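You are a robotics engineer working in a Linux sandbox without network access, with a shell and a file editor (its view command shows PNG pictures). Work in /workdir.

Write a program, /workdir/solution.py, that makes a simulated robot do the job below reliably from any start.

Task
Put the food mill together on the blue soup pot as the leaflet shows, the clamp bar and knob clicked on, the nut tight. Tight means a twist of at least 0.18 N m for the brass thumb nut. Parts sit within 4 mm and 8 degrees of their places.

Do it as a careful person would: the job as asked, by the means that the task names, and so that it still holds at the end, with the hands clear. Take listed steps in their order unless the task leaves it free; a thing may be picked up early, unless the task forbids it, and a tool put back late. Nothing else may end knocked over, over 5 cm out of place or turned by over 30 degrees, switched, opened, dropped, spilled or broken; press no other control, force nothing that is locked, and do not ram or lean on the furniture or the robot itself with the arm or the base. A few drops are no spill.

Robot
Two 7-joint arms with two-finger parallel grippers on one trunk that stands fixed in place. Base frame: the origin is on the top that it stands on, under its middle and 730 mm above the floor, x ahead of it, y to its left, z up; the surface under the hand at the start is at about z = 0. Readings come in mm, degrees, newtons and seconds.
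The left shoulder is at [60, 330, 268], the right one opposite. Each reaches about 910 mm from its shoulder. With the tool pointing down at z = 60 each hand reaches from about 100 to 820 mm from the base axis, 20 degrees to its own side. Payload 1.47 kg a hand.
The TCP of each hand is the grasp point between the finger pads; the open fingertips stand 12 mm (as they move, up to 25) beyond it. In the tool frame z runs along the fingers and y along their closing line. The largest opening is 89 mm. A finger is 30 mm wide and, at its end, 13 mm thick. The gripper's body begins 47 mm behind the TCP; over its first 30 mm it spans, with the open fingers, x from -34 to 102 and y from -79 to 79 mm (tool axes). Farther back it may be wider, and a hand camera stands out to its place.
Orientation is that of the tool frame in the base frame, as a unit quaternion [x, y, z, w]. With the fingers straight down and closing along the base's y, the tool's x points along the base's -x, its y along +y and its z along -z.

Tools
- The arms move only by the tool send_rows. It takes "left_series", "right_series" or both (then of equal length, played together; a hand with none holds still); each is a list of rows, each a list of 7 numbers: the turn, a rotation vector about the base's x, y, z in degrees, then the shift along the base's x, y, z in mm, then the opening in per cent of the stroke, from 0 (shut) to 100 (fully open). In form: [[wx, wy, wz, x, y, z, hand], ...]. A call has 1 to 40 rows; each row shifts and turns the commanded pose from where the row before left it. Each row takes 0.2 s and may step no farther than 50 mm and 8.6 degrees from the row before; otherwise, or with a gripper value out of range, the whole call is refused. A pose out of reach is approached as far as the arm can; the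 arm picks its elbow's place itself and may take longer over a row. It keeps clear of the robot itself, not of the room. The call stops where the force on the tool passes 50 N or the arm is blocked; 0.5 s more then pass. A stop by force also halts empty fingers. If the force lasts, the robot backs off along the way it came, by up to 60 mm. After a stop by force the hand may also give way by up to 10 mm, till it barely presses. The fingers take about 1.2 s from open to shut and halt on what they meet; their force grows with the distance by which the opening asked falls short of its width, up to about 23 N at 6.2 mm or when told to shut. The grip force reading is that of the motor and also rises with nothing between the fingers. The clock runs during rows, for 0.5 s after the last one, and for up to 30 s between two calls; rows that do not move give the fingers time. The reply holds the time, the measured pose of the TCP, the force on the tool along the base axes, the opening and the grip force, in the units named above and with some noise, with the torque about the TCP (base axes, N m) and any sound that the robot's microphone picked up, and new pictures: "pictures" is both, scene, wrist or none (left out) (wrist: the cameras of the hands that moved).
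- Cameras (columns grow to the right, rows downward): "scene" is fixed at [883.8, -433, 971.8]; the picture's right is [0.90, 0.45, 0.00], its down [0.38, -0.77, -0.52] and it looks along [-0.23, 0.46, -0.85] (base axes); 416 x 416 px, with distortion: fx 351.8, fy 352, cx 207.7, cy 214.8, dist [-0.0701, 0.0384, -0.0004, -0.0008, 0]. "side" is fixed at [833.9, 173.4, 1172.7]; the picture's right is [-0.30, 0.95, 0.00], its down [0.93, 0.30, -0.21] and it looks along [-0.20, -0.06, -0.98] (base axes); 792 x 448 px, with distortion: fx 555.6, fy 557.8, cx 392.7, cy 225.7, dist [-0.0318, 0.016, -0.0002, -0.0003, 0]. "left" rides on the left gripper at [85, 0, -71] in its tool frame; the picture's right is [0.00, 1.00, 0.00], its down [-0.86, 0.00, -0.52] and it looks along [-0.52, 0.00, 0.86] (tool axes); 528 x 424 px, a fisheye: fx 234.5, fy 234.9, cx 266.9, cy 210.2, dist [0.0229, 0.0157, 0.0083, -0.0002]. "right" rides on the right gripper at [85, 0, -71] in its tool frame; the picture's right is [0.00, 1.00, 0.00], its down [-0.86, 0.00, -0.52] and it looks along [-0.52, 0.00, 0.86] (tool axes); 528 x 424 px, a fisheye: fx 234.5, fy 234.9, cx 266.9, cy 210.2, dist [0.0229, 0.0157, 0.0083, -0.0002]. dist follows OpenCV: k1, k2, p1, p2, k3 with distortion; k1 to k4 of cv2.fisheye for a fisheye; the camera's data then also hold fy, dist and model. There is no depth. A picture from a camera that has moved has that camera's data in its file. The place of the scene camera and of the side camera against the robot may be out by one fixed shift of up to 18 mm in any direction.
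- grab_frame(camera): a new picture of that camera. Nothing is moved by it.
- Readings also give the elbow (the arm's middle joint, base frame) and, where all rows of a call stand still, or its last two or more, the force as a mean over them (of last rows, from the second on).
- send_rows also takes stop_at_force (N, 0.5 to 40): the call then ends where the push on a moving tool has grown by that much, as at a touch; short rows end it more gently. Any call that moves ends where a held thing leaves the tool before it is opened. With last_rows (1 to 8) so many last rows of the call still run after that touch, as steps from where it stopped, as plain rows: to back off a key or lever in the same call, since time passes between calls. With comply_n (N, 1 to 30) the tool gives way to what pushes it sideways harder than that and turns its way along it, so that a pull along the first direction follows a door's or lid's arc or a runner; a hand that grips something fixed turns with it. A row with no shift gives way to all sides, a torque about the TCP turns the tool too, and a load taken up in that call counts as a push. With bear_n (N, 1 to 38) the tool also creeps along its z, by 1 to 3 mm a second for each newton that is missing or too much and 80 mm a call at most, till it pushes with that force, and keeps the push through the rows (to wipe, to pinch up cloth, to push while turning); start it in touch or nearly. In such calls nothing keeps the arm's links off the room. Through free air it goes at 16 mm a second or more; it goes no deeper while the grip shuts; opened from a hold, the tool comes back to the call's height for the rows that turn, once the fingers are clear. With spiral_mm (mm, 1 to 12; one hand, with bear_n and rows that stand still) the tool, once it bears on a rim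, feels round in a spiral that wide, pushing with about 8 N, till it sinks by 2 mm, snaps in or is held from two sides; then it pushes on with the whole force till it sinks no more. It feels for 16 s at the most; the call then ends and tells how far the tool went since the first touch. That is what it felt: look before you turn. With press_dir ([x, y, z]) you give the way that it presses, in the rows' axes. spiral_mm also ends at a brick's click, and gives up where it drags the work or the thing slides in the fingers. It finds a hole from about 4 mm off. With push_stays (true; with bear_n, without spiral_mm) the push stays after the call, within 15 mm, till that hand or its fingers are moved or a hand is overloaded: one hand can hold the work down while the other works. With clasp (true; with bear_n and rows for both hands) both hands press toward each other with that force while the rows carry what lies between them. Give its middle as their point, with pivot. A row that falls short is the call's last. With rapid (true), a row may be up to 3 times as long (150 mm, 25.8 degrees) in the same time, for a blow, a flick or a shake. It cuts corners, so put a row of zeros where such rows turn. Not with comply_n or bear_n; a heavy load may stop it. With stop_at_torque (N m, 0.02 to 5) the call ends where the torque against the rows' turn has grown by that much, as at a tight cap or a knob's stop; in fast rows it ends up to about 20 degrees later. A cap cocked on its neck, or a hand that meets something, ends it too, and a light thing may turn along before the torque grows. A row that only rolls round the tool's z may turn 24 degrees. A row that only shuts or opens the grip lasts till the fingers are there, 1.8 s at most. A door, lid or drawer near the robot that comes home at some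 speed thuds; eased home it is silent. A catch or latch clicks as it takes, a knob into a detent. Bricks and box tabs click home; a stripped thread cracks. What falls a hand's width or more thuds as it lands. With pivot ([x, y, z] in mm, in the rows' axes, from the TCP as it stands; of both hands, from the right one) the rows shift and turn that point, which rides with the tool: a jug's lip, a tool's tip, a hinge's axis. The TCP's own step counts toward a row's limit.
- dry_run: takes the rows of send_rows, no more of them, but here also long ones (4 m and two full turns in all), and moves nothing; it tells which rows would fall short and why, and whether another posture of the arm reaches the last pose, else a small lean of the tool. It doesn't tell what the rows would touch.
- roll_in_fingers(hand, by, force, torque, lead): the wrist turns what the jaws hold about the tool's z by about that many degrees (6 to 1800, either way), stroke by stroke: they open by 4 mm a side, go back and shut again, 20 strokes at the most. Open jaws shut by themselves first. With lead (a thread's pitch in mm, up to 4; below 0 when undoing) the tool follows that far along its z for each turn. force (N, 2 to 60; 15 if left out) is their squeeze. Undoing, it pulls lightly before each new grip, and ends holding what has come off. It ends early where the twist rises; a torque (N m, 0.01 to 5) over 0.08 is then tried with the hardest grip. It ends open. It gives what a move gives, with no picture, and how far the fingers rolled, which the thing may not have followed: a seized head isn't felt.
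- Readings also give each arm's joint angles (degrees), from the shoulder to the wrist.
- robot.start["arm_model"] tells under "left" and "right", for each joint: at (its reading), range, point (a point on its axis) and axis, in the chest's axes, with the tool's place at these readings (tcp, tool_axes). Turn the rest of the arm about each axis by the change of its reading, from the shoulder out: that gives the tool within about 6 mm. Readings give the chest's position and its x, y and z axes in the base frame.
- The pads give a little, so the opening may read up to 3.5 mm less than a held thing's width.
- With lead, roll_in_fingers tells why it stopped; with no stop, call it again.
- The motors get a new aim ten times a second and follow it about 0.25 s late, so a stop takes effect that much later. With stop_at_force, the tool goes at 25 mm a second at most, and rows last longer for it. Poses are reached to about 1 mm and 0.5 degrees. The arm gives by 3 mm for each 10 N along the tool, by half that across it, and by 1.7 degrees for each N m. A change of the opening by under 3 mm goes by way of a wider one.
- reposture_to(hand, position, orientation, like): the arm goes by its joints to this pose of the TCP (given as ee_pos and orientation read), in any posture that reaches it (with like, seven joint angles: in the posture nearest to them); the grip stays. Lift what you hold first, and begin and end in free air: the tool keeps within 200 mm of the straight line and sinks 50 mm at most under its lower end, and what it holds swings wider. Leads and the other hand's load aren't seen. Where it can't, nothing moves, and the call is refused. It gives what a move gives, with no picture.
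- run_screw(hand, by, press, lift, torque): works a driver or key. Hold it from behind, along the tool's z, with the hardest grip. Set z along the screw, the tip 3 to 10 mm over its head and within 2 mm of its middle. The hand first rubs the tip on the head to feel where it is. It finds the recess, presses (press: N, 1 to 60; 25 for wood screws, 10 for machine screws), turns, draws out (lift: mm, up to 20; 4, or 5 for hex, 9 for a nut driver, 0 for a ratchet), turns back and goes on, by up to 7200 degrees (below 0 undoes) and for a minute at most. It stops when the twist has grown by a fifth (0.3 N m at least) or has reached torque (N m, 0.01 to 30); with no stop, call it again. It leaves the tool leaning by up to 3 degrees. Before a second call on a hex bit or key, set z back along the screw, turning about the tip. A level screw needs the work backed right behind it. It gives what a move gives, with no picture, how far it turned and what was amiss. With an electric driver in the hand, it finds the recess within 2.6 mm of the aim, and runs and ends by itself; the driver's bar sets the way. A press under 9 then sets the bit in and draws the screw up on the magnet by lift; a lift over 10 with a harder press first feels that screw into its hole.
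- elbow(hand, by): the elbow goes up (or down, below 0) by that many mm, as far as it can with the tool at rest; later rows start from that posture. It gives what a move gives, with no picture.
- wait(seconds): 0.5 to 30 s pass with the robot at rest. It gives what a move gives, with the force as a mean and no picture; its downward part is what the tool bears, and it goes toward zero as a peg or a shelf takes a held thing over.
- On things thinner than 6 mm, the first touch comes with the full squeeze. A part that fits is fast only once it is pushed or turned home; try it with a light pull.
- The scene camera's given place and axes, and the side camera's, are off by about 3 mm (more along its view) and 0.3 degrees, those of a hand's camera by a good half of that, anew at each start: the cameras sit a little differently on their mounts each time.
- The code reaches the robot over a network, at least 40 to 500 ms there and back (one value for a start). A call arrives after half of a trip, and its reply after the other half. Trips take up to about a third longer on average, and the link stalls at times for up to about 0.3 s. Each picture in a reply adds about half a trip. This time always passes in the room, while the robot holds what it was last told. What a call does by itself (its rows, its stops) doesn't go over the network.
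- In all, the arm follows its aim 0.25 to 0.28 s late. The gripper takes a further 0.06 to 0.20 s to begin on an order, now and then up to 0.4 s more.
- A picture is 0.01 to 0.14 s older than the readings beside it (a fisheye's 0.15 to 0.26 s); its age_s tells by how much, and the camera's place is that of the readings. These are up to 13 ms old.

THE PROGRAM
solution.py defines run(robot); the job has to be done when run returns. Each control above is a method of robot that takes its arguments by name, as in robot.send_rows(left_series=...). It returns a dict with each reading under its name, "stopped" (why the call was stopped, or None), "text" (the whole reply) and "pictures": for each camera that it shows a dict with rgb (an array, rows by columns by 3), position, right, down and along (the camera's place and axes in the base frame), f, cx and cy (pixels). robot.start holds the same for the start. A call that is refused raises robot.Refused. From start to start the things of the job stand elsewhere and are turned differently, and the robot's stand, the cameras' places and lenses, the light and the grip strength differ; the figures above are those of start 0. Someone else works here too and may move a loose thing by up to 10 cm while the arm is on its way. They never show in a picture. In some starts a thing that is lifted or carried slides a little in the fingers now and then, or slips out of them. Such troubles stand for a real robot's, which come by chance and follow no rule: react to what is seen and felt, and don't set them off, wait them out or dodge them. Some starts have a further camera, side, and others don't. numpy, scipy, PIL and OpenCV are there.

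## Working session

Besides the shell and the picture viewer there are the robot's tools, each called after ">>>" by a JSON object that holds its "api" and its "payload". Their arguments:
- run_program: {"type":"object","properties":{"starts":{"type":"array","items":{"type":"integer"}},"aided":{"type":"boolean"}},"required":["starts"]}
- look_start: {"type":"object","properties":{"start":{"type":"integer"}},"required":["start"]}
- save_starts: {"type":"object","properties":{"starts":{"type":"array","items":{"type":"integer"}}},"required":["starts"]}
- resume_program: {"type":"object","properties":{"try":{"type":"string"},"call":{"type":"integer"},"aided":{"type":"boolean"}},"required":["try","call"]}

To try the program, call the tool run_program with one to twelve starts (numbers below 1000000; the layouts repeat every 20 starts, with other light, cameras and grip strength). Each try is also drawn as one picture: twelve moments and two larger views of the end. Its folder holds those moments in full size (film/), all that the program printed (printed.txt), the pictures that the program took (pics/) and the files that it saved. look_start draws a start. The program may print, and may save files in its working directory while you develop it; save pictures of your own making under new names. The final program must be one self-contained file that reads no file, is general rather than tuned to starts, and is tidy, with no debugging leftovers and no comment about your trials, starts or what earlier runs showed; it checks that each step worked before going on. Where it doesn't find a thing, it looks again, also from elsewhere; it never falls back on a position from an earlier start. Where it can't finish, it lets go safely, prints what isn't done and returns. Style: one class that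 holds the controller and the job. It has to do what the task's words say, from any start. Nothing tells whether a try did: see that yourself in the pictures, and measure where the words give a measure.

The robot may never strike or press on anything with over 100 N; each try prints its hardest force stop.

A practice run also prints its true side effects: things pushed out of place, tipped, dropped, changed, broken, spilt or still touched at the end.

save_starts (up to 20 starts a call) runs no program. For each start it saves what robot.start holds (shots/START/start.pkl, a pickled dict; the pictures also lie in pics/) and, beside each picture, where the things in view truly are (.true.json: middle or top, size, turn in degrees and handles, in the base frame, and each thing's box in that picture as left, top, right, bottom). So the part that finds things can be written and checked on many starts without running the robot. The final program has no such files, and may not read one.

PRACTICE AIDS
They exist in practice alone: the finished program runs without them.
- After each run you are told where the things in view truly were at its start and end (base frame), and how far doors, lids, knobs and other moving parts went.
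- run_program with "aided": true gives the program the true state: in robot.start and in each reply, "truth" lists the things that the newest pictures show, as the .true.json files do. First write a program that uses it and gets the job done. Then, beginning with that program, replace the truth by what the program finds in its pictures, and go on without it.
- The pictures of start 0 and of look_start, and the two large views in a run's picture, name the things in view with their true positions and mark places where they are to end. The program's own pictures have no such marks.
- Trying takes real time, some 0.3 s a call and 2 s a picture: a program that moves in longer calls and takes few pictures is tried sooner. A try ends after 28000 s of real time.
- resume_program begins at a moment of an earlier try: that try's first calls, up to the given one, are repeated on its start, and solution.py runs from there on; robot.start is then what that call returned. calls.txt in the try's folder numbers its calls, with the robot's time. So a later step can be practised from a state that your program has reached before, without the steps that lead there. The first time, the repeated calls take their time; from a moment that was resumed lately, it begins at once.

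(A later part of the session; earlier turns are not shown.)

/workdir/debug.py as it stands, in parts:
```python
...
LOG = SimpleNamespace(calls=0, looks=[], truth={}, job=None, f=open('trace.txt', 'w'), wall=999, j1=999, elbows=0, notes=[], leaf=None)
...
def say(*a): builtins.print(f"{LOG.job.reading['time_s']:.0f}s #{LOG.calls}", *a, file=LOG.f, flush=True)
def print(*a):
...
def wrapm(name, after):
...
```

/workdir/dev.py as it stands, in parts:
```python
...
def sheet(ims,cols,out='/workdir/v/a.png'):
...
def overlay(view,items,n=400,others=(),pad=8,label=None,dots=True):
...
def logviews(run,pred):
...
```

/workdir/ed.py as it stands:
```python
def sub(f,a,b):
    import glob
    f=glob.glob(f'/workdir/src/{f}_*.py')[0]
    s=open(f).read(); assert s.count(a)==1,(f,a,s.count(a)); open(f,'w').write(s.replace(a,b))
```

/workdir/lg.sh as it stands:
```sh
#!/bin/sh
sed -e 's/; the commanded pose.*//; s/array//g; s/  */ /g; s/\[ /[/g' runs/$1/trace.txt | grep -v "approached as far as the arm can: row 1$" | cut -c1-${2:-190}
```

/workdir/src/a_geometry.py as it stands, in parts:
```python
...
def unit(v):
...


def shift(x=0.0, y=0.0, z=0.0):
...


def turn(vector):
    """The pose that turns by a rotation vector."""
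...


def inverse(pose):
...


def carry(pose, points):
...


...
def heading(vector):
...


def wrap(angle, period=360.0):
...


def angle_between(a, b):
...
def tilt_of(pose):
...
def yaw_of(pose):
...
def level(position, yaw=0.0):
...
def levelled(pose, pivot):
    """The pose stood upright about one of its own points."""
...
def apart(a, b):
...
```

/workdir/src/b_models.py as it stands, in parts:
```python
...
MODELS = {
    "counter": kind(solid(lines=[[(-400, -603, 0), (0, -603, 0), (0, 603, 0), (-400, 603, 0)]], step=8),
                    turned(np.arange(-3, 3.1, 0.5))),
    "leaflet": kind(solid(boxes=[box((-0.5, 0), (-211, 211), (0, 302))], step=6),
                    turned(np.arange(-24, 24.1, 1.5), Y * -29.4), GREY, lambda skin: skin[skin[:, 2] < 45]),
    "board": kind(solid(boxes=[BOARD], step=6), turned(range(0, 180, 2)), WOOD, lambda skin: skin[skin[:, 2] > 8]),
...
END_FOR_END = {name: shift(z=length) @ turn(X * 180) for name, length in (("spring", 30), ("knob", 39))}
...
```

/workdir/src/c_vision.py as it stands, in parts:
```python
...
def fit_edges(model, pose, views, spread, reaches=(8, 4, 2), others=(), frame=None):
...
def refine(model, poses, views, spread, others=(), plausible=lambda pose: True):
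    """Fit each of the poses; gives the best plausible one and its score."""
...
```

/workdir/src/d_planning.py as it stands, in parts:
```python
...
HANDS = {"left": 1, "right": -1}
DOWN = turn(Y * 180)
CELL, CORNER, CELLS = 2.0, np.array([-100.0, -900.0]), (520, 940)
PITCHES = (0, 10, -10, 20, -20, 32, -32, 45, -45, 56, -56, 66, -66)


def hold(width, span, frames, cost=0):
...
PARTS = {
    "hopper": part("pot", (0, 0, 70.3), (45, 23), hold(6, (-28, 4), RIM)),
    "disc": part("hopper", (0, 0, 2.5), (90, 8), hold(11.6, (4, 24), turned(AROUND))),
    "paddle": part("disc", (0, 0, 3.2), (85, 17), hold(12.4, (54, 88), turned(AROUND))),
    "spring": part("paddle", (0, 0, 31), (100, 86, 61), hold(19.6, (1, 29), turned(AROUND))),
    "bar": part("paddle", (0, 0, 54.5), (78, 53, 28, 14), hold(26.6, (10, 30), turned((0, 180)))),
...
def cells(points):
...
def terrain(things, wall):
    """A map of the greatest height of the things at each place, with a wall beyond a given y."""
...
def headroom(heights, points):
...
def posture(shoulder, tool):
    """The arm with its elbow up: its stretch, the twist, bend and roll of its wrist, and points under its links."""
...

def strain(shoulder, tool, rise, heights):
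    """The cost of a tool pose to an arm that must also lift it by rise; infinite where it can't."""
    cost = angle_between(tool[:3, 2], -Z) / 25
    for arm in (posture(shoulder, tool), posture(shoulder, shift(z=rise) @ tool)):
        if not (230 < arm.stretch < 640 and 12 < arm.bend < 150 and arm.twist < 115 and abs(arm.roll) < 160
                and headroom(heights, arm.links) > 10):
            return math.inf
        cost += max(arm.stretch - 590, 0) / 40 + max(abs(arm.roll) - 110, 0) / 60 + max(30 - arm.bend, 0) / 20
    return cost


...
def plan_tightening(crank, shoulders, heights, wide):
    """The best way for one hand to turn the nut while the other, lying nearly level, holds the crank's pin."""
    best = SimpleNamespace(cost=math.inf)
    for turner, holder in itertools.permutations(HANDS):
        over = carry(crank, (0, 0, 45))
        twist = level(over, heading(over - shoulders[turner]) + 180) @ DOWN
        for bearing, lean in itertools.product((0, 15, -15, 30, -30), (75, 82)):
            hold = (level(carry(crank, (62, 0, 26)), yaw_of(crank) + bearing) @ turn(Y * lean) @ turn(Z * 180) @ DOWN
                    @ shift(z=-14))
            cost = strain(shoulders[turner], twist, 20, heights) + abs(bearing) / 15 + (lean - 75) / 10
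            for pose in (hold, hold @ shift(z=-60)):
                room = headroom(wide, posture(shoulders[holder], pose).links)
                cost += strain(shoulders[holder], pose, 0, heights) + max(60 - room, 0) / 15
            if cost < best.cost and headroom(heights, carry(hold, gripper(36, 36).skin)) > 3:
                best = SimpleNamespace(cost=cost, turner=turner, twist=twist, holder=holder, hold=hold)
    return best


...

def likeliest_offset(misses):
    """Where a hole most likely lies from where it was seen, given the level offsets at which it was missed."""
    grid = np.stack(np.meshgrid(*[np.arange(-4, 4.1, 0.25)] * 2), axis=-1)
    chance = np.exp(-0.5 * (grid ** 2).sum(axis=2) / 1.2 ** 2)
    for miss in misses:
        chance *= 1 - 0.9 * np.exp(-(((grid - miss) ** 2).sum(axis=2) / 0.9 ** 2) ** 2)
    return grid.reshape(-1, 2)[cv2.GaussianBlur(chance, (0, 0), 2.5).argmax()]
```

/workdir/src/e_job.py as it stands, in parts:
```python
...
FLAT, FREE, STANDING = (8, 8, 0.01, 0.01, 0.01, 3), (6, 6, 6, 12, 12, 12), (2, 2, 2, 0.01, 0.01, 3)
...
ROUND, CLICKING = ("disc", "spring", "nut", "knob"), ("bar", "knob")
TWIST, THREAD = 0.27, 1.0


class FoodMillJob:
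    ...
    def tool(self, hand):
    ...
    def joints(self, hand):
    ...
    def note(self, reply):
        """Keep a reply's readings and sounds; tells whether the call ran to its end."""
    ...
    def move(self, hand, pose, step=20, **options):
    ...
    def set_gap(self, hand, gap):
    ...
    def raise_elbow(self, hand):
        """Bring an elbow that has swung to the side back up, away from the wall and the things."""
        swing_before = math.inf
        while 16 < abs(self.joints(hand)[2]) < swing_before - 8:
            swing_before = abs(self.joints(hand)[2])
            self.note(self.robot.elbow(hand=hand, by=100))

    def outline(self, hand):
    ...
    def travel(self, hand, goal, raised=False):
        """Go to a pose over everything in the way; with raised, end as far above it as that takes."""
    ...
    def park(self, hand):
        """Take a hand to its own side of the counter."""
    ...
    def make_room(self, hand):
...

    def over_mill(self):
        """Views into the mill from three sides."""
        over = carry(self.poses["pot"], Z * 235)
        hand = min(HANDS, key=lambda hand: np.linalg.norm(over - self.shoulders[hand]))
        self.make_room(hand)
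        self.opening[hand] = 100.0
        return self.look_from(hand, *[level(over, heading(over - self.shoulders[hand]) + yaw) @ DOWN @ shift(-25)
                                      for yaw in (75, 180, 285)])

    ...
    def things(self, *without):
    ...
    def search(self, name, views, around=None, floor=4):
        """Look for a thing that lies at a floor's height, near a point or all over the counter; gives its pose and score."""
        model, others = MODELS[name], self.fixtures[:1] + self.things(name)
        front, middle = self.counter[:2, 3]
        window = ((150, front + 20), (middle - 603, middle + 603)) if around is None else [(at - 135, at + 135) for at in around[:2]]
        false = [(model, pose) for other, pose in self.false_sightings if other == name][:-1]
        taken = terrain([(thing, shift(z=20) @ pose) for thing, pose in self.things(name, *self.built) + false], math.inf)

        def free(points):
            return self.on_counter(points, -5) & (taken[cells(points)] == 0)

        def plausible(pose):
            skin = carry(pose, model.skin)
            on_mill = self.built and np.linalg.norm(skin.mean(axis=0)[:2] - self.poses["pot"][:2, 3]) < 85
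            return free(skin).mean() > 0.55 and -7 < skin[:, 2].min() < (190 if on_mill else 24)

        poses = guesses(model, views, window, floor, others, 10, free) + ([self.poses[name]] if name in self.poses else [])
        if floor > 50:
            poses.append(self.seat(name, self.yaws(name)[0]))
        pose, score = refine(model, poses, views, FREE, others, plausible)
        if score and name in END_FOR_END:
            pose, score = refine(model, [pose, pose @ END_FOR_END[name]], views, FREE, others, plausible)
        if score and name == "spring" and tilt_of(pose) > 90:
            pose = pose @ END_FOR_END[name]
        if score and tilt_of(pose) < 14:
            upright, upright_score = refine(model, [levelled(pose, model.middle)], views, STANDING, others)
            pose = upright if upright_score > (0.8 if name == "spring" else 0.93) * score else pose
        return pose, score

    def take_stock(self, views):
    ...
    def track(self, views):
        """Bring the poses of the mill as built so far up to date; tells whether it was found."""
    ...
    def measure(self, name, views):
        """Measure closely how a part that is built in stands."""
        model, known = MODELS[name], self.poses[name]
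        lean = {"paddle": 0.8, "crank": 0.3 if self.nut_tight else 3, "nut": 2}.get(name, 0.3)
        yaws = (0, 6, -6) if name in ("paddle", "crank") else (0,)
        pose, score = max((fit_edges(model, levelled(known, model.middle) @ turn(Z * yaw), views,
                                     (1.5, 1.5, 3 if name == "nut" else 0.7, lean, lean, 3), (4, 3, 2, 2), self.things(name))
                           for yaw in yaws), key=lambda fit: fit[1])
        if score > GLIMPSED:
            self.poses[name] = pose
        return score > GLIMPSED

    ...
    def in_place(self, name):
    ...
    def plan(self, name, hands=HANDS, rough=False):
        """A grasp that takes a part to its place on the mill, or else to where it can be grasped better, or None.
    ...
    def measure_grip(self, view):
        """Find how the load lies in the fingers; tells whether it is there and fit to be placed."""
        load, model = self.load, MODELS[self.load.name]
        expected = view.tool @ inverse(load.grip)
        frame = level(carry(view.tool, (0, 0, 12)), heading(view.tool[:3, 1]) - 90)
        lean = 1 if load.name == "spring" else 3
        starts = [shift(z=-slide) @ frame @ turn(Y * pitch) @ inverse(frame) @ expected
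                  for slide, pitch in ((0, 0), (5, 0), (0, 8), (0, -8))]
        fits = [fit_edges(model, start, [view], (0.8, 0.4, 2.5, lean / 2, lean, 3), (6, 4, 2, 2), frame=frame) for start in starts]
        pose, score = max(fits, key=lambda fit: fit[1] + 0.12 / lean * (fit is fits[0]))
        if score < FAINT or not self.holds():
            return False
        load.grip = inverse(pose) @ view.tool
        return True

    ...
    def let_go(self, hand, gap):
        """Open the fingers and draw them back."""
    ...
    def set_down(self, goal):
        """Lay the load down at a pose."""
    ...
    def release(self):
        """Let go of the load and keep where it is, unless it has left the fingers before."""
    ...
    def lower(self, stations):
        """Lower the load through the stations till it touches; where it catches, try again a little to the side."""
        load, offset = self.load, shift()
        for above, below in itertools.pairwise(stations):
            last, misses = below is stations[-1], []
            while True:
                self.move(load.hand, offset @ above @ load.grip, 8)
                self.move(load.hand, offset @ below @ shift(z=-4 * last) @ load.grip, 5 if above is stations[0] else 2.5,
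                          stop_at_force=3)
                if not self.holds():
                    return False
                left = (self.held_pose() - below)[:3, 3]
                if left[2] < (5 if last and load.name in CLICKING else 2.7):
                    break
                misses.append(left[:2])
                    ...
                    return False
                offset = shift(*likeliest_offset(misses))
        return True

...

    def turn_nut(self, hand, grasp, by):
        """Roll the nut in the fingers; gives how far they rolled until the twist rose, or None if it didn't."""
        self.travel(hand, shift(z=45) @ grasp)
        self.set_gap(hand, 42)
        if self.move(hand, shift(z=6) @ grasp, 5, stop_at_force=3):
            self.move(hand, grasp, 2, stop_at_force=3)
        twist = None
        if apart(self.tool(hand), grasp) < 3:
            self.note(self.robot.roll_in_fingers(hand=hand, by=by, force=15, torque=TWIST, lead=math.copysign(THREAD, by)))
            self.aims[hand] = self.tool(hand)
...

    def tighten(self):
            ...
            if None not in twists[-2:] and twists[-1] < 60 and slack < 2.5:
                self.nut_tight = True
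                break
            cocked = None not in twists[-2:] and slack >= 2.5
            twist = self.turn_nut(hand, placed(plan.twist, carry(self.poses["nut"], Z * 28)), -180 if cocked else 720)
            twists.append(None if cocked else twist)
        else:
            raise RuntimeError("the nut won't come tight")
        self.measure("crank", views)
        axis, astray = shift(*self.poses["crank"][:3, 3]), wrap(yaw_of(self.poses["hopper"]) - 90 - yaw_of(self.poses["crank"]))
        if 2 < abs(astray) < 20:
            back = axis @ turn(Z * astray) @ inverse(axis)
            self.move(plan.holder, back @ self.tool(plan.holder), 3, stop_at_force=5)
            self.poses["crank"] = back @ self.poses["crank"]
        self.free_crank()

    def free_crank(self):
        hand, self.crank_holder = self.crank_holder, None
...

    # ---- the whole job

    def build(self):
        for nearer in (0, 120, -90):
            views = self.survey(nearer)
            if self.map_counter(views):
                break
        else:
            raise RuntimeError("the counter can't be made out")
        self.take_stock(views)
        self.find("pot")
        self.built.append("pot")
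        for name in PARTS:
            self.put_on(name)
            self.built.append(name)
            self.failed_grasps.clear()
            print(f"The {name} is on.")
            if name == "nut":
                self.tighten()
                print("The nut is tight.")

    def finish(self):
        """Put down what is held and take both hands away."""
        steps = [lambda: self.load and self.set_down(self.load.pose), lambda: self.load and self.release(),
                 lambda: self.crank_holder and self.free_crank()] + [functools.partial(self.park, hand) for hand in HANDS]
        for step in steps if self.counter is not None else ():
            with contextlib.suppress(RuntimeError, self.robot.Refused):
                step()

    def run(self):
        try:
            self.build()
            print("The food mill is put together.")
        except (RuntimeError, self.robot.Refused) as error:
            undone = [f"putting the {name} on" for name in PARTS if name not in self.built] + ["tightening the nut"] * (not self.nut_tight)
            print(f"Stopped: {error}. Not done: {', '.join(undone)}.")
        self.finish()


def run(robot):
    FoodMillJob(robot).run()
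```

View /workdir/v/a.png

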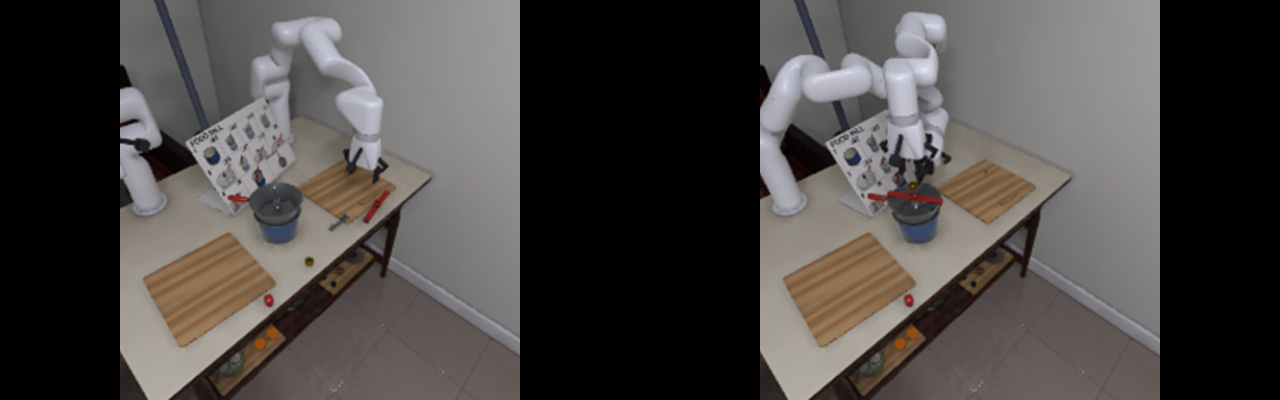

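```bash
cd /workdir && for s in 0 4 3 8; do echo "== $s"; ./lg.sh 017_start$s 170 | sed -n '/The paddle is on/,/The spring is on/p' | grep -v "The paddle\|The spring" | cut -d' ' -f2- | head -42; done
```

```text
== 0
#174 search spring 0.44 [625.7 -342.7 -0.9] y-0.0 t0.0 [err [-0.3 0.3 -0.9] y176 t0]
#174 APPROACH spring right final=True cost 6.4 w19.6 gap 35.6 grip [-0. -0. 29.1] pitch 0 goalyaw -150 j [8 28 -11 104 7 48 -95]
#181 grip True moved(tool) [0.2 -0.2 0.5] [0. -0.2 0.1] [0.46, 0.4, 0.45, 0.56] gap 20.3 [err [-0. 0.7 -1.5] y176 t0]
#181 pick_up True gap 20.3
#188 grip True moved(tool) [-2.3 -0. -1.2] [0.2 -8.2 0.7] [0.41, 0.41, 0.43, 0.54] gap 20.1 [err [-0.2 1.5 -0.8] y156 t2]
#188 track True [0.42] [0.5 -0.4 0.3] [err [-0.3 -0.3 -0.8] y-172 t0]
#188 measure paddle True [0.67, 0.66, 0.67] [455. 177. 76.3] y-89.4 t0.2 [err [0.2 -0.1 0.6] y-89 t0]
#194 guarded False left [-0.5 0.9 29.2] F [-0.4, 0.2, -1.1] part [454.7 177.7 144.5] y-150.1 t0.1
#196 guarded False left [-1. -0.2 26.7] F [-0.5, 0.4, -0.4] part [454.3 176.3 142. ] y-150.0 t0.4
#197 grip True moved(tool) [-0. -0. -0.4] [0. -0.2 -0. ] [0.45, 0.43, 0.37, 0.45] gap 19.3 [err [-0.2 1.1 0.2] y159 t6]
#199 guarded False left [0.5 0.2 50.2] F [-0.9, -0.6, 0.6] part [456.3 176.9 165.5] y-150.0 t0.4
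#201 guarded False left [1. 0.1 26.1] F [-1.0, 0.7, 0.7] part [456.4 175.8 141.4] y-150.0 t0.2
#203 guarded False left [-0.8 0.1 50.2] F [-0.2, 1.1, 0.5] part [454.3 176.2 165.5] y-149.9 t0.3
#205 guarded False left [-0.4 -0.7 50.5] F [0.1, -0.2, 0.8] part [455.6 177.3 165.8] y-150.1 t0.4
#206 grip True moved(tool) [-0.3 -0.1 0.7] [-0.1 -0.3 0. ] [0.53, 0.46, 0.46, 0.55] gap 19.3 [err [-0.4 1.1 -1. ] y160 t6]
#208 guarded False left [1.3 -1.7 24.2] F [0.6, 0.8, -0.2] part [456.3 173.8 139.5] y-149.7 t0.5
#210 guarded False left [0.2 1.4 49.8] F [0.0, 0.3, 1.5] part [455.6 176.8 165.1] y-150.2 t0.4
#212 guarded False left [-0.2 -0.5 49.9] F [0.2, -1.1, 1.0] part [453.4 177.3 165.2] y-150.3 t0.5
#214 guarded False left [1.1 0.6 49.6] F [-0.2, 0.3, -0.1] part [456.3 175.6 164.9] y-149.7 t0.2
#214 lower False [456.3 175.6 164.9] y-149.7 t0.2 aim [455.1 176.9 119.3] y-150.0 t0.2
#219 grip True moved(tool) [0.1 -0. -0.3] [-0.1 -0.1 0. ] [0.5, 0.5, 0.44, 0.56] gap 19.3 [err [-0.1 1.1 -0.6] y160 t5]
#219 track True [0.45] [0. -1.1 0.1] [err [-0.3 -1.4 -0.7] y-172 t0]
#219 measure paddle True [0.68, 0.66, 0.68] [455.6 174.8 76.3] y-91.0 t0.2 [err [-0.3 0.7 0.6] y-91 t0]
#225 lower True [457.3 174.9 115.2] y-150.1 t0.4 aim [455.7 174.7 119.2] y-150.0 t0.2
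#231 track True [0.44] [-0.1 -0.2 -0.3] [err [-0.4 -1.5 -1. ] y-172 t0]
#231 SITS spring True [0.61, 0.51] [456.5 175. 107.3] y-150.0 t2.1 off [1. 0.5 0.3] [err [-0.2 0.5 -1.7] y166 t0]
== 4
#135 search spring 0.46 [668.9 -164. -2.5] y0.0 t0.0 [err [-0.1 -2. -2.5] y29 t0]
#135 APPROACH spring right final=True cost 6.0 w19.6 gap 35.6 grip [-0. -0. 29.1] pitch 0 goalyaw -165 j [13 38 3 82 -2 60 -68]
#143 grip True moved(tool) [0.5 -0.2 0.3] [0.1 0.2 0. ] [0.47, 0.34, 0.49, 0.45] gap 20.4 [err [0.4 -2.1 -3.3] y29 t0]
#143 pick_up True gap 20.4
#148 grip True moved(tool) [-0.1 0.1 0.9] [0. 0.1 0. ] [0.5, 0.48, 0.5, 0.52] gap 19.7 [err [0.3 -3.2 -4. ] y15 t2]
#148 track True [0.39] [0.5 -0.8 0.2] [err [0.9 -1. -1. ] y-61 t0]
#148 measure paddle True [0.58, 0.58, 0.53] [514.7 -78.4 76.2] y122.9 t0.4 [err [-0.1 -0. 0.6] y122 t0]
#154 guarded False left [-0.2 0.9 46.6] F [0.7, -0.6, 0.0] part [514.5 -77.3 161.8] y-164.9 t0.6
#156 guarded False left [1.2 -0.4 46.5] F [0.2, -0.4, 0.1] part [516.1 -79.1 161.7] y-164.9 t0.6
#157 grip True moved(tool) [-0.3 0.1 0.5] [-0. -0.3 -0. ] [0.44, 0.48, 0.46, 0.44] gap 19.7 [err [0.4 -4.4 -4.8] y15 t2]
#159 guarded False left [0.6 1.3 46.3] F [-0.3, 0.1, 0.1] part [515.3 -77.4 161.5] y-164.8 t0.6
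#161 guarded False left [-0.4 0.7 46.1] F [-0.2, 0.0, 0.1] part [513.9 -78.1 161.3] y-165.3 t0.3
#163 guarded False left [-0.4 -0.5 46. ] F [-0.4, -1.0, 0.4] part [514.4 -79.5 161.2] y-165.3 t0.3
#165 guarded False left [0.7 0.2 46.1] F [-0.7, -0.2, 0.8] part [516.2 -78.5 161.3] y-164.9 t0.6
#166 grip True moved(tool) [0.1 0. 1.8] [0. -0.4 -0. ] [0.45, 0.49, 0.47, 0.51] gap 19.7 [err [0.7 -4. -5.6] y15 t2]
#168 guarded False left [-0.2 0.3 44. ] F [0.3, -0.2, 0.2] part [514.8 -78.5 159.3] y-164.8 t0.6
#170 guarded False left [0.3 0.6 44.4] F [-0.3, -0.6, 0.6] part [513.7 -76.2 159.6] y-165.3 t0.6
#172 guarded False left [-0.5 0.4 44.3] F [0.1, -0.1, 0.9] part [515.7 -76.5 159.6] y-164.8 t0.4
#174 guarded False left [0.2 0.9 43.9] F [-0.1, -0.5, 0.3] part [513.3 -77.9 159.2] y-164.8 t0.7
#174 lower False [513.3 -77.9 159.2] y-164.8 t0.7 aim [514.8 -78.1 119.2] y-165.0 t0.4
#179 grip True moved(tool) [-0.1 -0.1 0.6] [0.1 -0.6 0. ] [0.51, 0.31, 0.56, 0.4] gap 19.7 [err [0.2 -3.3 -8.3] y16 t3]
#179 track True [0.43] [0.2 0.1 0.2] [err [1.1 -0.9 -0.8] y-61 t0]
#179 measure paddle True [0.58, 0.58, 0.58] [514.2 -76.5 76.3] y122.5 t0.4 [err [0.3 -1.1 0.6] y122 t0]
#183 guarded False left [0.9 0.4 3. ] F [-0.6, 0.1, 0.9] part [515.3 -75.4 171.3] y-164.9 t0.4
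#187 guarded False left [0.9 0.2 41.8] F [-0.4, 0.4, 0.9] part [514.7 -76.3 156.8] y-164.9 t0.4
#189 guarded False left [0.2 -0.1 41.8] F [0.1, 0.5, 0.8] part [513.8 -76.1 156.8] y-164.9 t0.4
#190 grip True moved(tool) [-0.6 -0.1 -0.2] [0. -1.5 -0. ] [0.43, 0.36, 0.35, 0.48] gap 19.7 [err [0.8 -3.2 -8. ] y17 t0]
#192 guarded False left [-0.2 0.6 42.5] F [-0.6, -0.2, 1.7] part [514.6 -74.3 157.4] y-165.4 t0.6
#194 guarded False left [-0.3 0.7 42.1] F [-0.1, 0.2, 0.2] part [513.5 -76.8 157. ] y-165.1 t0.7
#196 guarded False left [0.3 0.1 42.1] F [-0.6, -0.5, 1.1] part [515.6 -77. 157. ] y-164.6 t0.2
#198 guarded False left [0.5 0.4 42.5] F [0.4, -0.6, 0.6] part [516. -74.9 157.4] y-165.1 t0.3
#199 grip True moved(tool) [-0.4 0. -0.1] [0. -1.1 -0. ] [0.54, 0.38, 0.46, 0.47] gap 19.7 [err [-0.1 -3.1 -8.6] y17 t2]
#201 guarded False left [-0.6 -0.1 42.4] F [-0.5, -0.8, -0.1] part [512.7 -75.4 157.4] y-165.0 t0.6
#203 lower True [514.5 -76.8 115.6] y-165.0 t0.4 aim [514.3 -76.2 119. ] y-165.0 t0.4
#209 track True [0.38] [0.1 0.6 -0.2] [err [1.1 -0.3 -0.9] y-61 t0]
#209 SITS spring True [0.53, 0.3] [514.3 -74.1 106.8] y-165.0 t2.3 off [-0.1 1.6 -0.3] [err [-0.3 -1.5 -2.2] y23 t0]
== 3
#166 search spring 0.50 [595.1 22.9 -1.6] y-0.0 t0.0 [err [-0.9 -0.1 -1.6] y-171 t0]
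#166 APPROACH spring left final=True cost 10.0 w19.6 gap 35.6 grip [6.1 -1.6 32.5] pitch 20 goalyaw 60 j [35 48 -14 71 19 70 36]
#175 grip True moved(tool) [0.1 0.1 0.4] [-0.1 -0. -0.2] [0.39, 0.34, 0.39, 0.39] gap 19.6 [err [0.6 -0. -2. ] y-175 t0]
#175 pick_up True gap 19.6
#180 grip True moved(tool) [0.6 0.1 1.8] [-0.1 0. -0.2] [0.5, 0.36, 0.51, 0.49] gap 19.6 [err [0.2 -0.7 -3.4] y-172 t1]
#180 track True [0.42] [-1.5 -0.9 -0.2] [err [-1. -0.6 -0.7] y-12 t0]
#180 measure paddle True [0.59, 0.59, 0.59] [485.4 -34.6 76. ] y105.5 t0.5 [err [-0.2 -0.3 0.3] y105 t0]
#186 lower True [486.3 -34.4 115.3] y60.1 t0.6 aim [485.7 -34.4 119. ] y60.0 t0.5
#192 track True [0.46] [-0. -0. -0.2] [err [-1.1 -0.6 -0.9] y-12 t0]
#192 SITS spring True [0.57, 0.28] [485.2 -34.5 108. ] y60.0 t1.4 off [-0.4 -0.1 1.3] [err [-0.5 -0.4 -1. ] y-168 t0]
== 8
#129 search spring 0.54 [695. -179.2 -1. ] y0.1 t0.0 [err [-0. -0.2 -1. ] y-27 t0]
#129 APPROACH spring right final=True cost 5.9 w19.6 gap 35.6 grip [-0. -0. 29.1] pitch 0 goalyaw -165 j [12 44 2 77 -2 58 -75]
#136 grip True moved(tool) [-0.5 -0.1 -0.2] [0.1 0. 0. ] [0.47, 0.44, 0.4, 0.51] gap 20.6 [err [0.2 -0.4 -1.3] y-27 t0]
#136 pick_up True gap 20.6
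#142 grip True moved(tool) [-0.3 -0.5 -0. ] [0.2 0.1 0. ] [0.53, 0.43, 0.5, 0.58] gap 20.6 [err [0.4 -0.2 -0.9] y-30 t0]
#142 track True [0.41] [-0.8 -1.1 0.1] [err [0.7 0.3 -1.2] y-172 t0]
#142 measure paddle True [0.65, 0.64, 0.64] [459.7 94.7 76. ] y-90.0 t0.2 [err [0.8 -0.4 0.3] y-90 t0]
#148 lower True [460.3 95.1 115.3] y-164.8 t0.3 aim [459.7 94.6 119. ] y-165.0 t0.2
#154 track True [0.4] [-0.2 0.2 -0.3] [err [0.5 0.5 -1.5] y-172 t0]
#154 SITS spring True [0.55, 0.48] [458.4 94. 106.3] y-165.0 t3.2 off [-1.1 -0.9 -0.3] [err [0.2 0.3 -2.7] y-28 t0]
```

```bash
cd /workdir && cat > t19.py <<'E'
from dev import *
ims=[]
for run in ('017_start0','017_start4','017_start3'):
    D,V=logviews(run,lambda l:'paddle' in l['built'] and 'spring' not in l['built'])
    for v in V[:5]:
        t=v.l['truth']['spring']; pose=shift(*t['centre'])@shift(z=-15)
        if len(ims)%4==3 and v is not V[4]: continue
        ims.append(overlay(v,[(MODELS['spring'],pose)],n=380,dots=False,label=f"{run[-2:]} #{v.l['call']}",pad=14))
sheet(ims,4)
print(t)
E
OMP_NUM_THREADS=1 python3 t19.py
```

```text
{'name': 'coil spring', 'centre': [486.0, -34.0, 223.0], 'size': [20.0, 19.0, 30.0], 'yaw': -172.0, 'tilt': 1, 'foot_top_z': [208.0, 238.0]}
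```

View /workdir/v/a.png

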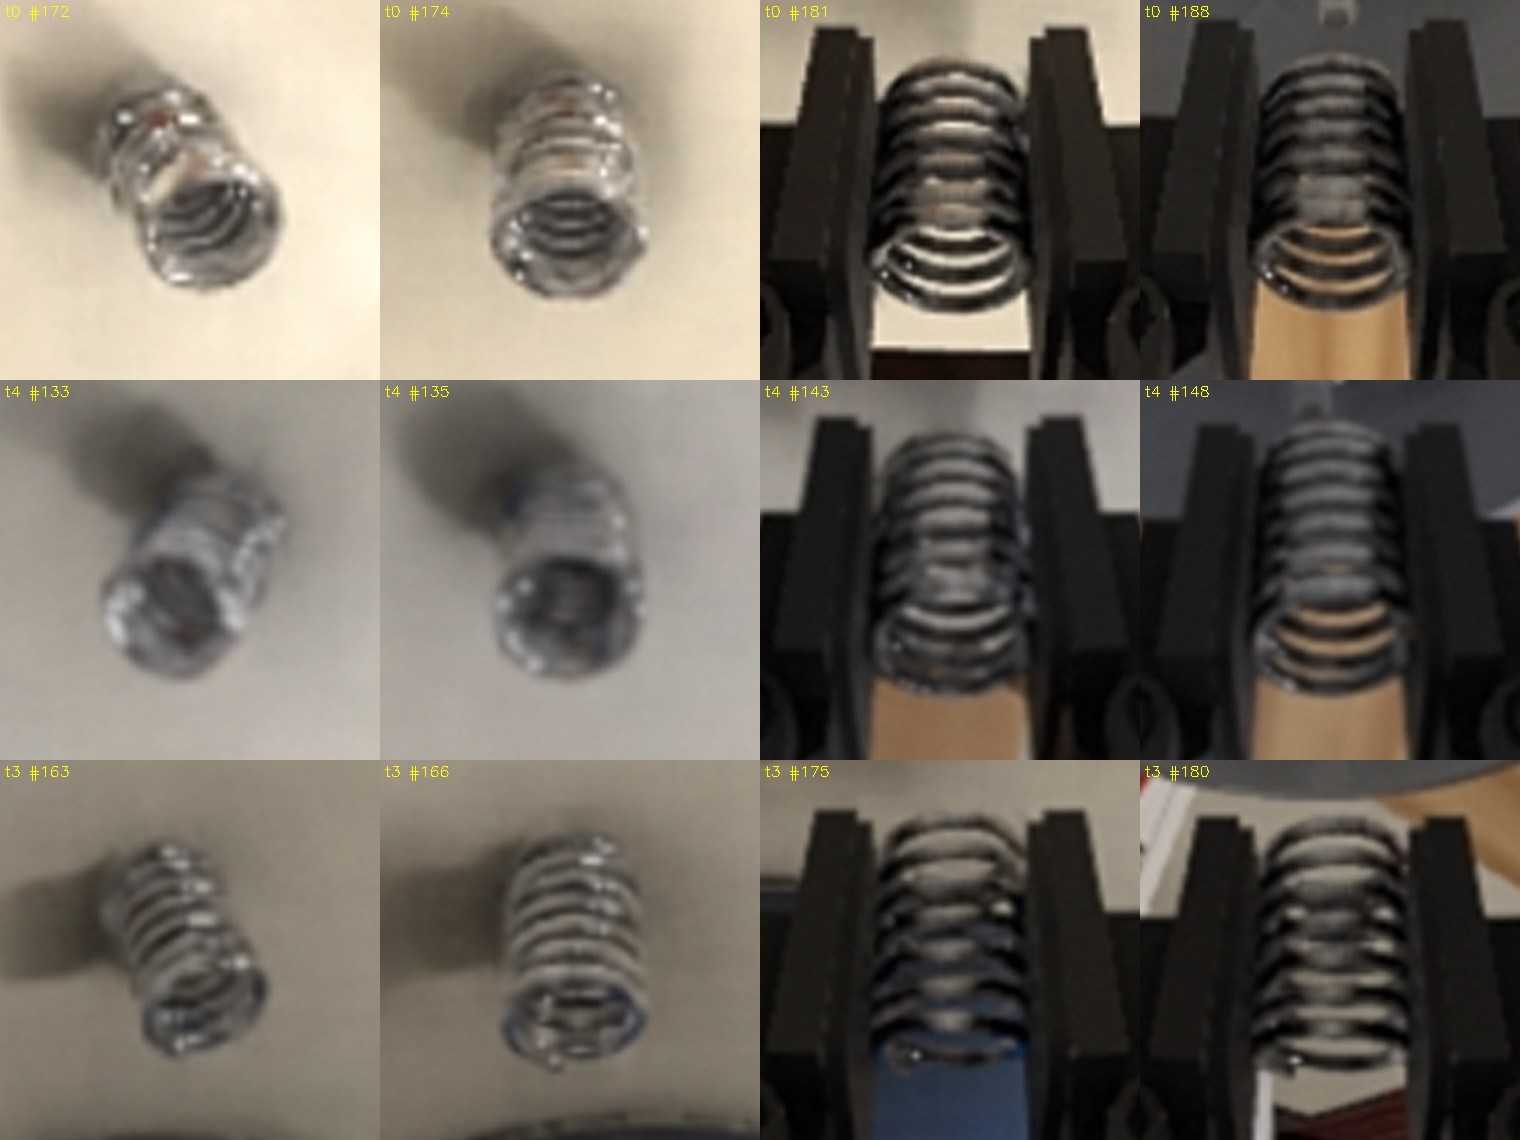

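```bash
cd /workdir && cp -r src old/src_017 && cat > e1.py <<'E'
from ed import sub
# elbow
sub('e','''        swing_before = math.inf
        while 16 < abs(self.joints(hand)[2]) < swing_before - 8:
            swing_before = abs(self.joints(hand)[2])
            self.note(self.robot.elbow(hand=hand, by=100))
''','''        top, before = posture(self.shoulders[hand], self.tool(hand)).elbow, math.inf
        while 55 < (astray := math.dist(top, self.reading[f"{hand}_elbow"])) < before - 15:
            before = astray
            self.note(self.robot.elbow(hand=hand, by=100))
''')
# housing
sub('d','''def strain(shoulder, tool, rise, heights):''','''def crowding(shoulder, elbow, heights, sway=0):
    """The cost of the upper arm's housing, which stands out to its right, reaching into the heights."""
    upper = turn(Z * (heading(elbow - shoulder) + sway)) @ turn(Y * (angle_between(elbow - shoulder, Z) - 10.2))
    return min(max(-headroom(heights, shoulder + carry(upper, HOUSING)), 0), 30) / 5


def strain(shoulder, tool, rise, heights):''')
sub('d','''        cost += max(arm.stretch - 590, 0) / 40 + max(abs(arm.roll) - 110, 0) / 60 + max(30 - arm.bend, 0) / 20
''','''        cost += max(arm.stretch - 590, 0) / 40 + max(abs(arm.roll) - 110, 0) / 60 + max(30 - arm.bend, 0) / 20
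        cost += crowding(shoulder, arm.elbow, heights) / 2
''')
sub('d','''PITCHES = (0, 10, -10, 20, -20, 32, -32, 45, -45, 56, -56, 66, -66)
''','''PITCHES = (0, 10, -10, 20, -20, 32, -32, 45, -45, 56, -56, 66, -66)
HOUSING = np.array(list(itertools.product((52,), range(-104, 0, 17), range(0, 110, 12))), float)
''')
sub('d','''        for bearing, lean in itertools.product((0, 15, -15, 30, -30), (75, 82)):''','''        elbow = posture(shoulders[turner], twist).elbow
        rolling = strain(shoulders[turner], twist, 20, heights) + max(crowding(shoulders[turner], elbow, heights, sway)
                                                                      for sway in (-25, 25))
        for bearing, lean in itertools.product((0, 15, -15, 30, -30), (75, 82)):''')
sub('d','''            cost = strain(shoulders[turner], twist, 20, heights) + abs(bearing) / 15 + (lean - 75) / 10
''','''            cost = rolling + abs(bearing) / 15 + (lean - 75) / 10
''')
# offsets
sub('d','''def likeliest_offset(misses):
    """Where a hole most likely lies from where it was seen, given the level offsets at which it was missed."""
    grid = np.stack(np.meshgrid(*[np.arange(-4, 4.1, 0.25)] * 2), axis=-1)
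    chance = np.exp(-0.5 * (grid ** 2).sum(axis=2) / 1.2 ** 2)
''','''def likeliest_offset(misses, closing):
    """Where a hole most likely lies from where it was seen, given the level offsets at which it was missed.

    The fingers centre their load, so the doubt is least along their closing line.
    """
    grid = np.stack(np.meshgrid(*[np.arange(-4, 4.1, 0.25)] * 2), axis=-1)
    chance = np.exp(-0.5 * ((grid ** 2).sum(axis=2) + (grid @ closing[:2]) ** 2) / 1.5 ** 2)
''')
sub('d','''(0, 0, 31), (100, 86, 61), hold''','''(0, 0, 31), (100, 86, 61, 42), hold''')
sub('e','''                if left[2] < (5 if last and load.name in CLICKING else 2.7):
''','''                if left[2] < (LEEWAY.get(load.name, 2.7) if last else 2.7):
''')
sub('e','''offset = shift(*likeliest_offset(misses))''','''offset = shift(*likeliest_offset(misses, self.tool(load.hand)[:3, 1]))''')
sub('e','''TWIST, THREAD = 0.27, 1.0
''','''LEEWAY = {"bar": 5, "knob": 5, "spring": 33}
TWIST, THREAD = 0.27, 1.0
''')
# spring in hand
sub('e','''        lean = 1 if load.name == "spring" else 3
        starts = [shift(z=-slide) @ frame @ turn(Y * pitch) @ inverse(frame) @ expected
                  for slide, pitch in ((0, 0), (5, 0), (0, 8), (0, -8))]
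        fits = [fit_edges(model, start, [view], (0.8, 0.4, 2.5, lean / 2, lean, 3), (6, 4, 2, 2), frame=frame) for start in starts]
        pose, score = max(fits, key=lambda fit: fit[1] + 0.12 / lean * (fit is fits[0]))
''','''        slips, spread, trust = ((0, 0), (5, 0), (0, 8), (0, -8)), (0.8, 0.4, 2.5, 1.5, 3, 3), 0.04
        if load.name == "spring":
            slips, spread, trust = slips[:2], (0.1, 0.4, 0.8, 0.5, 0.3, 3), 0.15
        starts = [shift(z=-slide) @ frame @ turn(Y * pitch) @ inverse(frame) @ expected for slide, pitch in slips]
        fits = [fit_edges(model, start, [view], spread, (6, 4, 2, 2), frame=frame) for start in starts]
        pose, score = max(fits, key=lambda fit: fit[1] + trust * (fit is fits[0]))
''')
sub('e','''        if score and name == "spring" and tilt_of(pose) > 90:
            pose = pose @ END_FOR_END[name]
        if score and tilt_of(pose) < 14:
            upright, upright_score = refine(model, [levelled(pose, model.middle)], views, STANDING, others)
            pose = upright if upright_score > (0.8 if name == "spring" else 0.93) * score else pose
        return pose, score
''','''        if score and name == "spring":
            pose = self.settle_spring(pose if tilt_of(pose) < 90 else pose @ END_FOR_END[name], views, others)
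        elif score and tilt_of(pose) < 14:
            upright, upright_score = refine(model, [levelled(pose, model.middle)], views, STANDING, others)
            pose = upright if upright_score > 0.93 * score else pose
        return pose, score

    def settle_spring(self, pose, views, others):
        """The coils mislead a free fit: fit a spring that is near enough to it as standing or lying flat on its floor."""
        model, tilt = MODELS["spring"], 90 * round(tilt_of(pose) / 90)
        middle = carry(pose, model.middle)
        flat = level(middle, heading(pose[:3, 2])) @ turn(Y * tilt) @ shift(*-model.middle)
        floor = terrain(self.fixtures, math.inf)[cells(middle[None])][0]
        sink = carry(flat, model.skin)[:, 2].min() - floor + (0.5 if tilt else 0)
        if abs(tilt_of(pose) - tilt) > 16 or abs(sink) > 5:
            return pose
        sight = views[-1].eye - middle
        flat = shift(*(-sink / sight[2] * sight)) @ flat
        return fit_edges(model, flat, views, (2, 2, 0.1, 0.01, 0.01, 3), (3, 2, 2), others)[0]
''')
# over_mill
sub('e','''    def over_mill(self):
        """Views into the mill from three sides."""''','''    def over_mill(self, outward=-25):
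        """Views of the mill from three sides, with the hand so far out towards its camera."""''')
sub('e','''@ DOWN @ shift(-25)
''','''@ DOWN @ shift(outward)
''')
sub('e','''        self.travel(hand, shift(z=45) @ grasp)
        self.set_gap(hand, 42)
        if self.move(hand, shift(z=6) @ grasp, 5, stop_at_force=3):
            self.move(hand, grasp, 2, stop_at_force=3)
        twist = None
        if apart(self.tool(hand), grasp) < 3:
''','''        twist = None
        if self.reach_nut(hand, grasp):
''')
sub('e','''    def turn_nut(self, hand, grasp, by):''','''    def reach_nut(self, hand, grasp):
        """Lower the open fingers round the nut; tells whether they got there."""
        self.travel(hand, shift(z=45) @ grasp)
        self.set_gap(hand, 42)
        if self.move(hand, shift(z=6) @ grasp, 5, stop_at_force=3):
            self.move(hand, grasp, 2, stop_at_force=3)
        return apart(self.tool(hand), grasp) < 3

    def turn_nut(self, hand, grasp, by):''')
sub('e','''                self.nut_tight = True
                break
''','''                self.nut_tight = True
                self.measure("crank", views)
                self.free_crank()
                return
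''')
sub('e','''        else:
            raise RuntimeError("the nut won't come tight")
        self.measure("crank", views)
        axis, astray = shift(*self.poses["crank"][:3, 3]), wrap(yaw_of(self.poses["hopper"]) - 90 - yaw_of(self.poses["crank"]))
        if 2 < abs(astray) < 20:
            back = axis @ turn(Z * astray) @ inverse(axis)
            self.move(plan.holder, back @ self.tool(plan.holder), 3, stop_at_force=5)
            self.poses["crank"] = back @ self.poses["crank"]
        self.free_crank()
''','''        raise RuntimeError("the nut won't come tight")
''')
sub('e','''    # ---- the whole job
''','''    # ---- the whole job

    def inspect(self):
        """Measure the finished mill; gives its way to the pot's middle, and the crank's turn to where the leaflet has it."""
        for outward in (45, 65, 25):
            views = self.over_mill(outward)
            if self.track(views) and all(self.measure(name, views) for name in ("pot", "crank", "nut", "knob")):
                astray = wrap(yaw_of(self.poses["hopper"]) - 90 + CRANK_LEAD - yaw_of(self.poses["crank"]))
                return (self.poses["pot"] - self.poses["hopper"])[:3, 3] * (1, 1, 0), astray
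        raise RuntimeError("the finished mill can't be made out")

    def true_up(self):
        """Take the mill by its tight nut, slide it to the middle of the pot and set the crank square."""
        off, astray = self.inspect()
        for _ in range(4):
            if np.linalg.norm(off) < 2 and abs(astray) < 3:
                break
            over, heights = carry(self.poses["nut"], Z * 28), self.heights()
            hand, grasp = min(((hand, level(over, yaw_of(self.poses["crank"]) + half) @ DOWN) for hand in HANDS for half in (0, 180)),
                              key=lambda way: strain(self.shoulders[way[0]], way[1], 45, heights))
            self.make_room(hand)
            if self.reach_nut(hand, grasp):
                self.set_gap(hand, 0)
                goal = level((*self.poses["pot"][:2, 3], over[2]), yaw_of(grasp @ DOWN) + astray) @ DOWN
                self.move(hand, shift(*unit(off) * SHAFT_PLAY) @ goal, 2, stop_at_force=12)
                self.move(hand, goal, 2, stop_at_force=12)
                for name in ("paddle", "crank", "nut", "knob"):
                    self.poses[name] = self.tool(hand) @ inverse(grasp) @ self.poses[name]
            self.let_go(hand, 42)
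            off, astray = self.inspect()
        if np.linalg.norm(off) > 3.5 or abs(astray) > 5 or not self.in_place("knob") or not self.in_place("bar"):
            raise RuntimeError("the mill doesn't sit true on the pot")
''')
sub('e','''TWIST, THREAD = 0.27, 1.0
''','''TWIST, THREAD = 0.27, 1.0
SHAFT_PLAY, CRANK_LEAD = 1.5, 3
''')
sub('e','''                print("The nut is tight.")
''','''                print("The nut is tight.")
        self.true_up()
''')
sub('e','''        lean = {"paddle": 0.8, "crank": 0.3 if self.nut_tight else 3, "nut": 2}.get(name, 0.3)
        yaws = (0, 6, -6) if name in ("paddle", "crank") else (0,)
        pose, score = max((fit_edges(model, levelled(known, model.middle) @ turn(Z * yaw), views,
                                     (1.5, 1.5, 3 if name == "nut" else 0.7, lean, lean, 3), (4, 3, 2, 2), self.things(name))
                           for yaw in yaws), key=lambda fit: fit[1])
''','''        lean = {"paddle": 0.8, "crank": 0.3 if self.nut_tight else 3, "nut": 2}.get(name, 0.3)
        spread = FLAT if name == "pot" else (1.5, 1.5, 3 if name == "nut" else 0.7, lean, lean, 3)
        starts = [levelled(known, model.middle) @ turn(Z * yaw) for yaw in ((0, 6, -6) if name in ("paddle", "crank") else (0,))]
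        pose, score = max((fit_edges(model, start, views, spread, (5, 3, 2, 2), self.things(name)) for start in starts),
                          key=lambda fit: fit[1])
''')
sub('e','''        steps = [lambda: self.load and self.set_down(self.load.pose), lambda: self.load and self.release(),
                 lambda: self.crank_holder and self.free_crank()] + [functools.partial(self.park, hand) for hand in HANDS]
        for step in steps if self.counter is not None else ():
            with contextlib.suppress(RuntimeError, self.robot.Refused):
                step()
''','''        regardless = contextlib.suppress(RuntimeError, self.robot.Refused)
        with regardless:
            if self.load:
                self.set_down(self.load.pose)
        with regardless:
            if self.load:
                self.release()
            if self.crank_holder:
                self.free_crank()
        for hand in HANDS:
            with regardless:
                self.park(hand)
''')
sub('e','''            undone = [f"putting the {name} on" for name in PARTS if name not in self.built] + ["tightening the nut"] * (not self.nut_tight)
            print(f"Stopped: {error}. Not done: {', '.join(undone)}.")
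        self.finish()
''','''            undone = [f"putting the {name} on" for name in PARTS if name not in self.built]
            undone += ["tightening the nut"] * (not self.nut_tight) + ["setting the mill true"]
            print(f"Stopped: {error}. Not done: {', '.join(undone)}.")
        if self.counter is not None:
            self.finish()
''')
E
python3 e1.py && cat >> debug.py <<'E'
def _insp(s, r):
    t = LOG.truth
    say('INSPECT', r[0], f'{r[1]:.1f}', *(['true', np.subtract(t['pot']['centre'], t['disc']['centre'])[:2] if 'disc' in t else '', 'nut', np.subtract(t['pot']['centre'], t['nut']['centre'])[:2], [t[k]['yaw'] for k in ('hopper', 'paddle', 'crank')]] if t else []))
wrapm('inspect', _insp)
E
sed -i 's/if not l.startswith((.time_s., .left_., .right_., .chest.)) and/if not l.startswith(("time_s", "left_", "right_", "chest")) and not l.endswith("as far as the arm can: row 1") and not l.startswith(("fingers rolled", "strokes", "stopped: the twist")) and/' debug.py; OMP_NUM_THREADS=1 python3 t15.py 0 1 2 3 4 5 6 7 8 9 > v/p1.txt & OMP_NUM_THREADS=1 python3 t15.py 10 11 12 13 14 15 16 17 19 > v/p2.txt; wait; cat v/p1.txt v/p2.txt
```

```text
0 hopper l 19 p18 w6 y0 8.6s | disc l 6 p0 w11.6 | paddle l 6 p0 w12.4 | spring r 7 p0 w19.6 | bar l 7 p0 w26.6 | crank l 10 p0 w22 | nut l 9 p0 w26.6 | T 6.0 l | knob r 5 p0 w25.6 12
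1 hopper r 19 p18 w6 y-165 8.4s | disc l 6 p0 w11.6 | paddle l 4 p0 w12.4 | spring r 9 p10 w19.6 2.7s | bar l 6 p0 w26.6 | crank l 14 p0 w7.6 | nut r 14 p32 w26.6 | T 6.0 r | knob r 23 p66 w25.6 narrow 14
2 hopper r 18 p18 w6 y-150 9.1s | disc r 6 p0 w11.6 | paddle l 4 p0 w12.4 | spring r 7 p0 w19.6 | bar l 7 p0 w26.6 | crank r 13 p0 w7.6 | nut r 13 p20 w26.6 | T 6.0 l | knob r 8 p10 w25.6 2.4s 14
3 hopper r 19 p18 w6 y180 7.7s | disc l 6 p0 w11.6 | paddle l 7 p10 w12.4 | spring l 11 p10 w19.6 6.1s | bar l 7 p0 w26.6 | crank l 10 p0 w22 | nut r 9 p0 w26.6 | T 6.0 r | knob r 5 p0 w25.6 16
4 hopper r 18 p18 w6 y-150 6.8s | disc l 6 p0 w11.6 | paddle l 5 p0 w12.4 | spring r 7 p0 w19.6 | bar l 10 p0 w26.6 | crank l 10 p0 w22 | nut r 9 p0 w26.6 | T 6.0 l | knob r 5 p0 w25.6 9
5 hopper r 19 p18 w6 y150 6.8s | disc l 6 p0 w11.6 | paddle l 5 p0 w12.4 | spring r 7 p0 w19.6 | bar l 7 p0 w26.6 | crank r 18 p20 w7.6 3.3s | nut r 8 p0 w26.6 | T 6.0 r | knob l 5 p0 w25.6 13
6 hopper l 23 p18 w6 y-60 9.8s | disc r 8 p0 w11.6 | paddle l 9 p10 w12.4 | spring r 9 p10 w19.6 3.6s | bar l 9 p10 w26.6 | crank r 13 p0 w7.6 | nut r 12 p10 w26.6 2.1s | T 8.3 r | knob r 18 p45 w25.6 18
7 hopper r 19 p18 w6 y30 7.9s | disc l 8 p0 w11.6 | paddle l 4 p0 w12.4 | spring r 8 p0 w19.6 2.7s | bar l 7 p0 w26.6 | crank l 21 p10 w7.6 | nut r 9 p0 w26.6 | T 6.0 l | knob r 5 p0 w25.6 12
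8 hopper r 19 p18 w6 y30 6.0s | disc l 6 p0 w11.6 | paddle l 5 p0 w12.4 | spring r 7 p0 w19.6 | bar l 7 p0 w26.6 | crank l 12 p0 w22 narrow | nut r 9 p0 w26.6 | T 6.0 l | knob l 5 p0 w25.6 9
9 hopper l 19 p18 w6 y-15 8.3s | disc l 6 p0 w11.6 | paddle l 8 p20 w12.4 | spring r 7 p0 w19.6 | bar l 7 p0 w26.6 | crank l 10 p0 w22 | nut r 12 p10 w26.6 1.8s | T 6.0 l | knob r 5 p0 w25.6 13
10 hopper r 23 p18 w6 y-30 8.3s | disc r 6 p0 w11.6 | paddle l 7 p10 w12.4 | spring r 8 p0 w19.6 3.2s | bar l 8 p10 w26.6 | crank l 16 p10 w7.6 | nut r 9 p0 w26.6 | T 8.2 l | knob r 5 p0 w25.6 14
11 hopper r 19 p18 w6 y-15 8.5s | disc r 6 p0 w11.6 | paddle l 4 p0 w12.4 | spring r 7 p0 w19.6 | bar l 7 p0 w26.6 | crank l 15 p0 w7.6 | nut r 11 p0 w26.6 | T 6.0 l | knob r 8 p20 w25.6 2.9s 15
12 hopper r 19 p18 w6 y180 7.4s | disc l 6 p0 w11.6 | paddle l 5 p0 w12.4 | spring r 7 p0 w19.6 | bar l 7 p0 w26.6 | crank l 15 p10 w7.6 | nut r 8 p0 w26.6 | T 6.0 r | knob r 5 p0 w25.6 10
13 hopper r 19 p18 w6 y15 7.5s | disc l 6 p0 w11.6 | paddle l 7 p10 w12.4 | spring r 16 p20 w19.6 2.8s | bar l 6 p0 w26.6 | crank l 12 p10 w22 | nut r 10 p0 w26.6 | T 6.0 l | knob r 8 p20 w25.6 4.6s 17
14 hopper r 19 p18 w6 y0 6.6s | disc l 6 p0 w11.6 | paddle l 5 p0 w12.4 | spring r 8 p0 w19.6 3.1s | bar l 7 p0 w26.6 | crank l 10 p0 w22 | nut r 11 p0 w26.6 | T 6.0 l | knob r 5 p0 w25.6 12
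15 hopper r 18 p18 w6 y-165 8.5s | disc r 6 p0 w11.6 | paddle l 5 p0 w12.4 | spring r 7 p0 w19.6 1.6s | bar l 7 p0 w26.6 | crank r 10 p0 w22 | nut r 11 p10 w26.6 1.6s | T 6.0 r | knob r 5 p0 w25.6 13
16 hopper r 19 p18 w6 y0 7.1s | disc l 6 p0 w11.6 | paddle l 6 p10 w12.4 | spring r 7 p0 w19.6 1.9s | bar l 7 p0 w26.6 | crank r 15 p0 w7.6 | nut r 9 p0 w26.6 | T 6.0 l | knob r 5 p0 w25.6 11
17 hopper r 19 p18 w6 y-165 5.1s | disc r 6 p0 w11.6 | paddle l 6 p0 w12.4 | spring r 7 p0 w19.6 | bar l 8 p0 w26.6 | crank l 13 p0 w22 | nut r 11 p0 w26.6 1.8s | T 6.0 r | knob l 6 p0 w25.6 9
19 hopper r 19 p18 w6 y165 7.0s | disc l 6 p0 w11.6 | paddle l 4 p0 w12.4 | spring l 7 p0 w19.6 | bar l 7 p0 w26.6 | crank l 10 p0 w22 | nut l 20 p20 w26.6 2.8s | T 6.0 r | knob r 5 p0 w25.6 12
```

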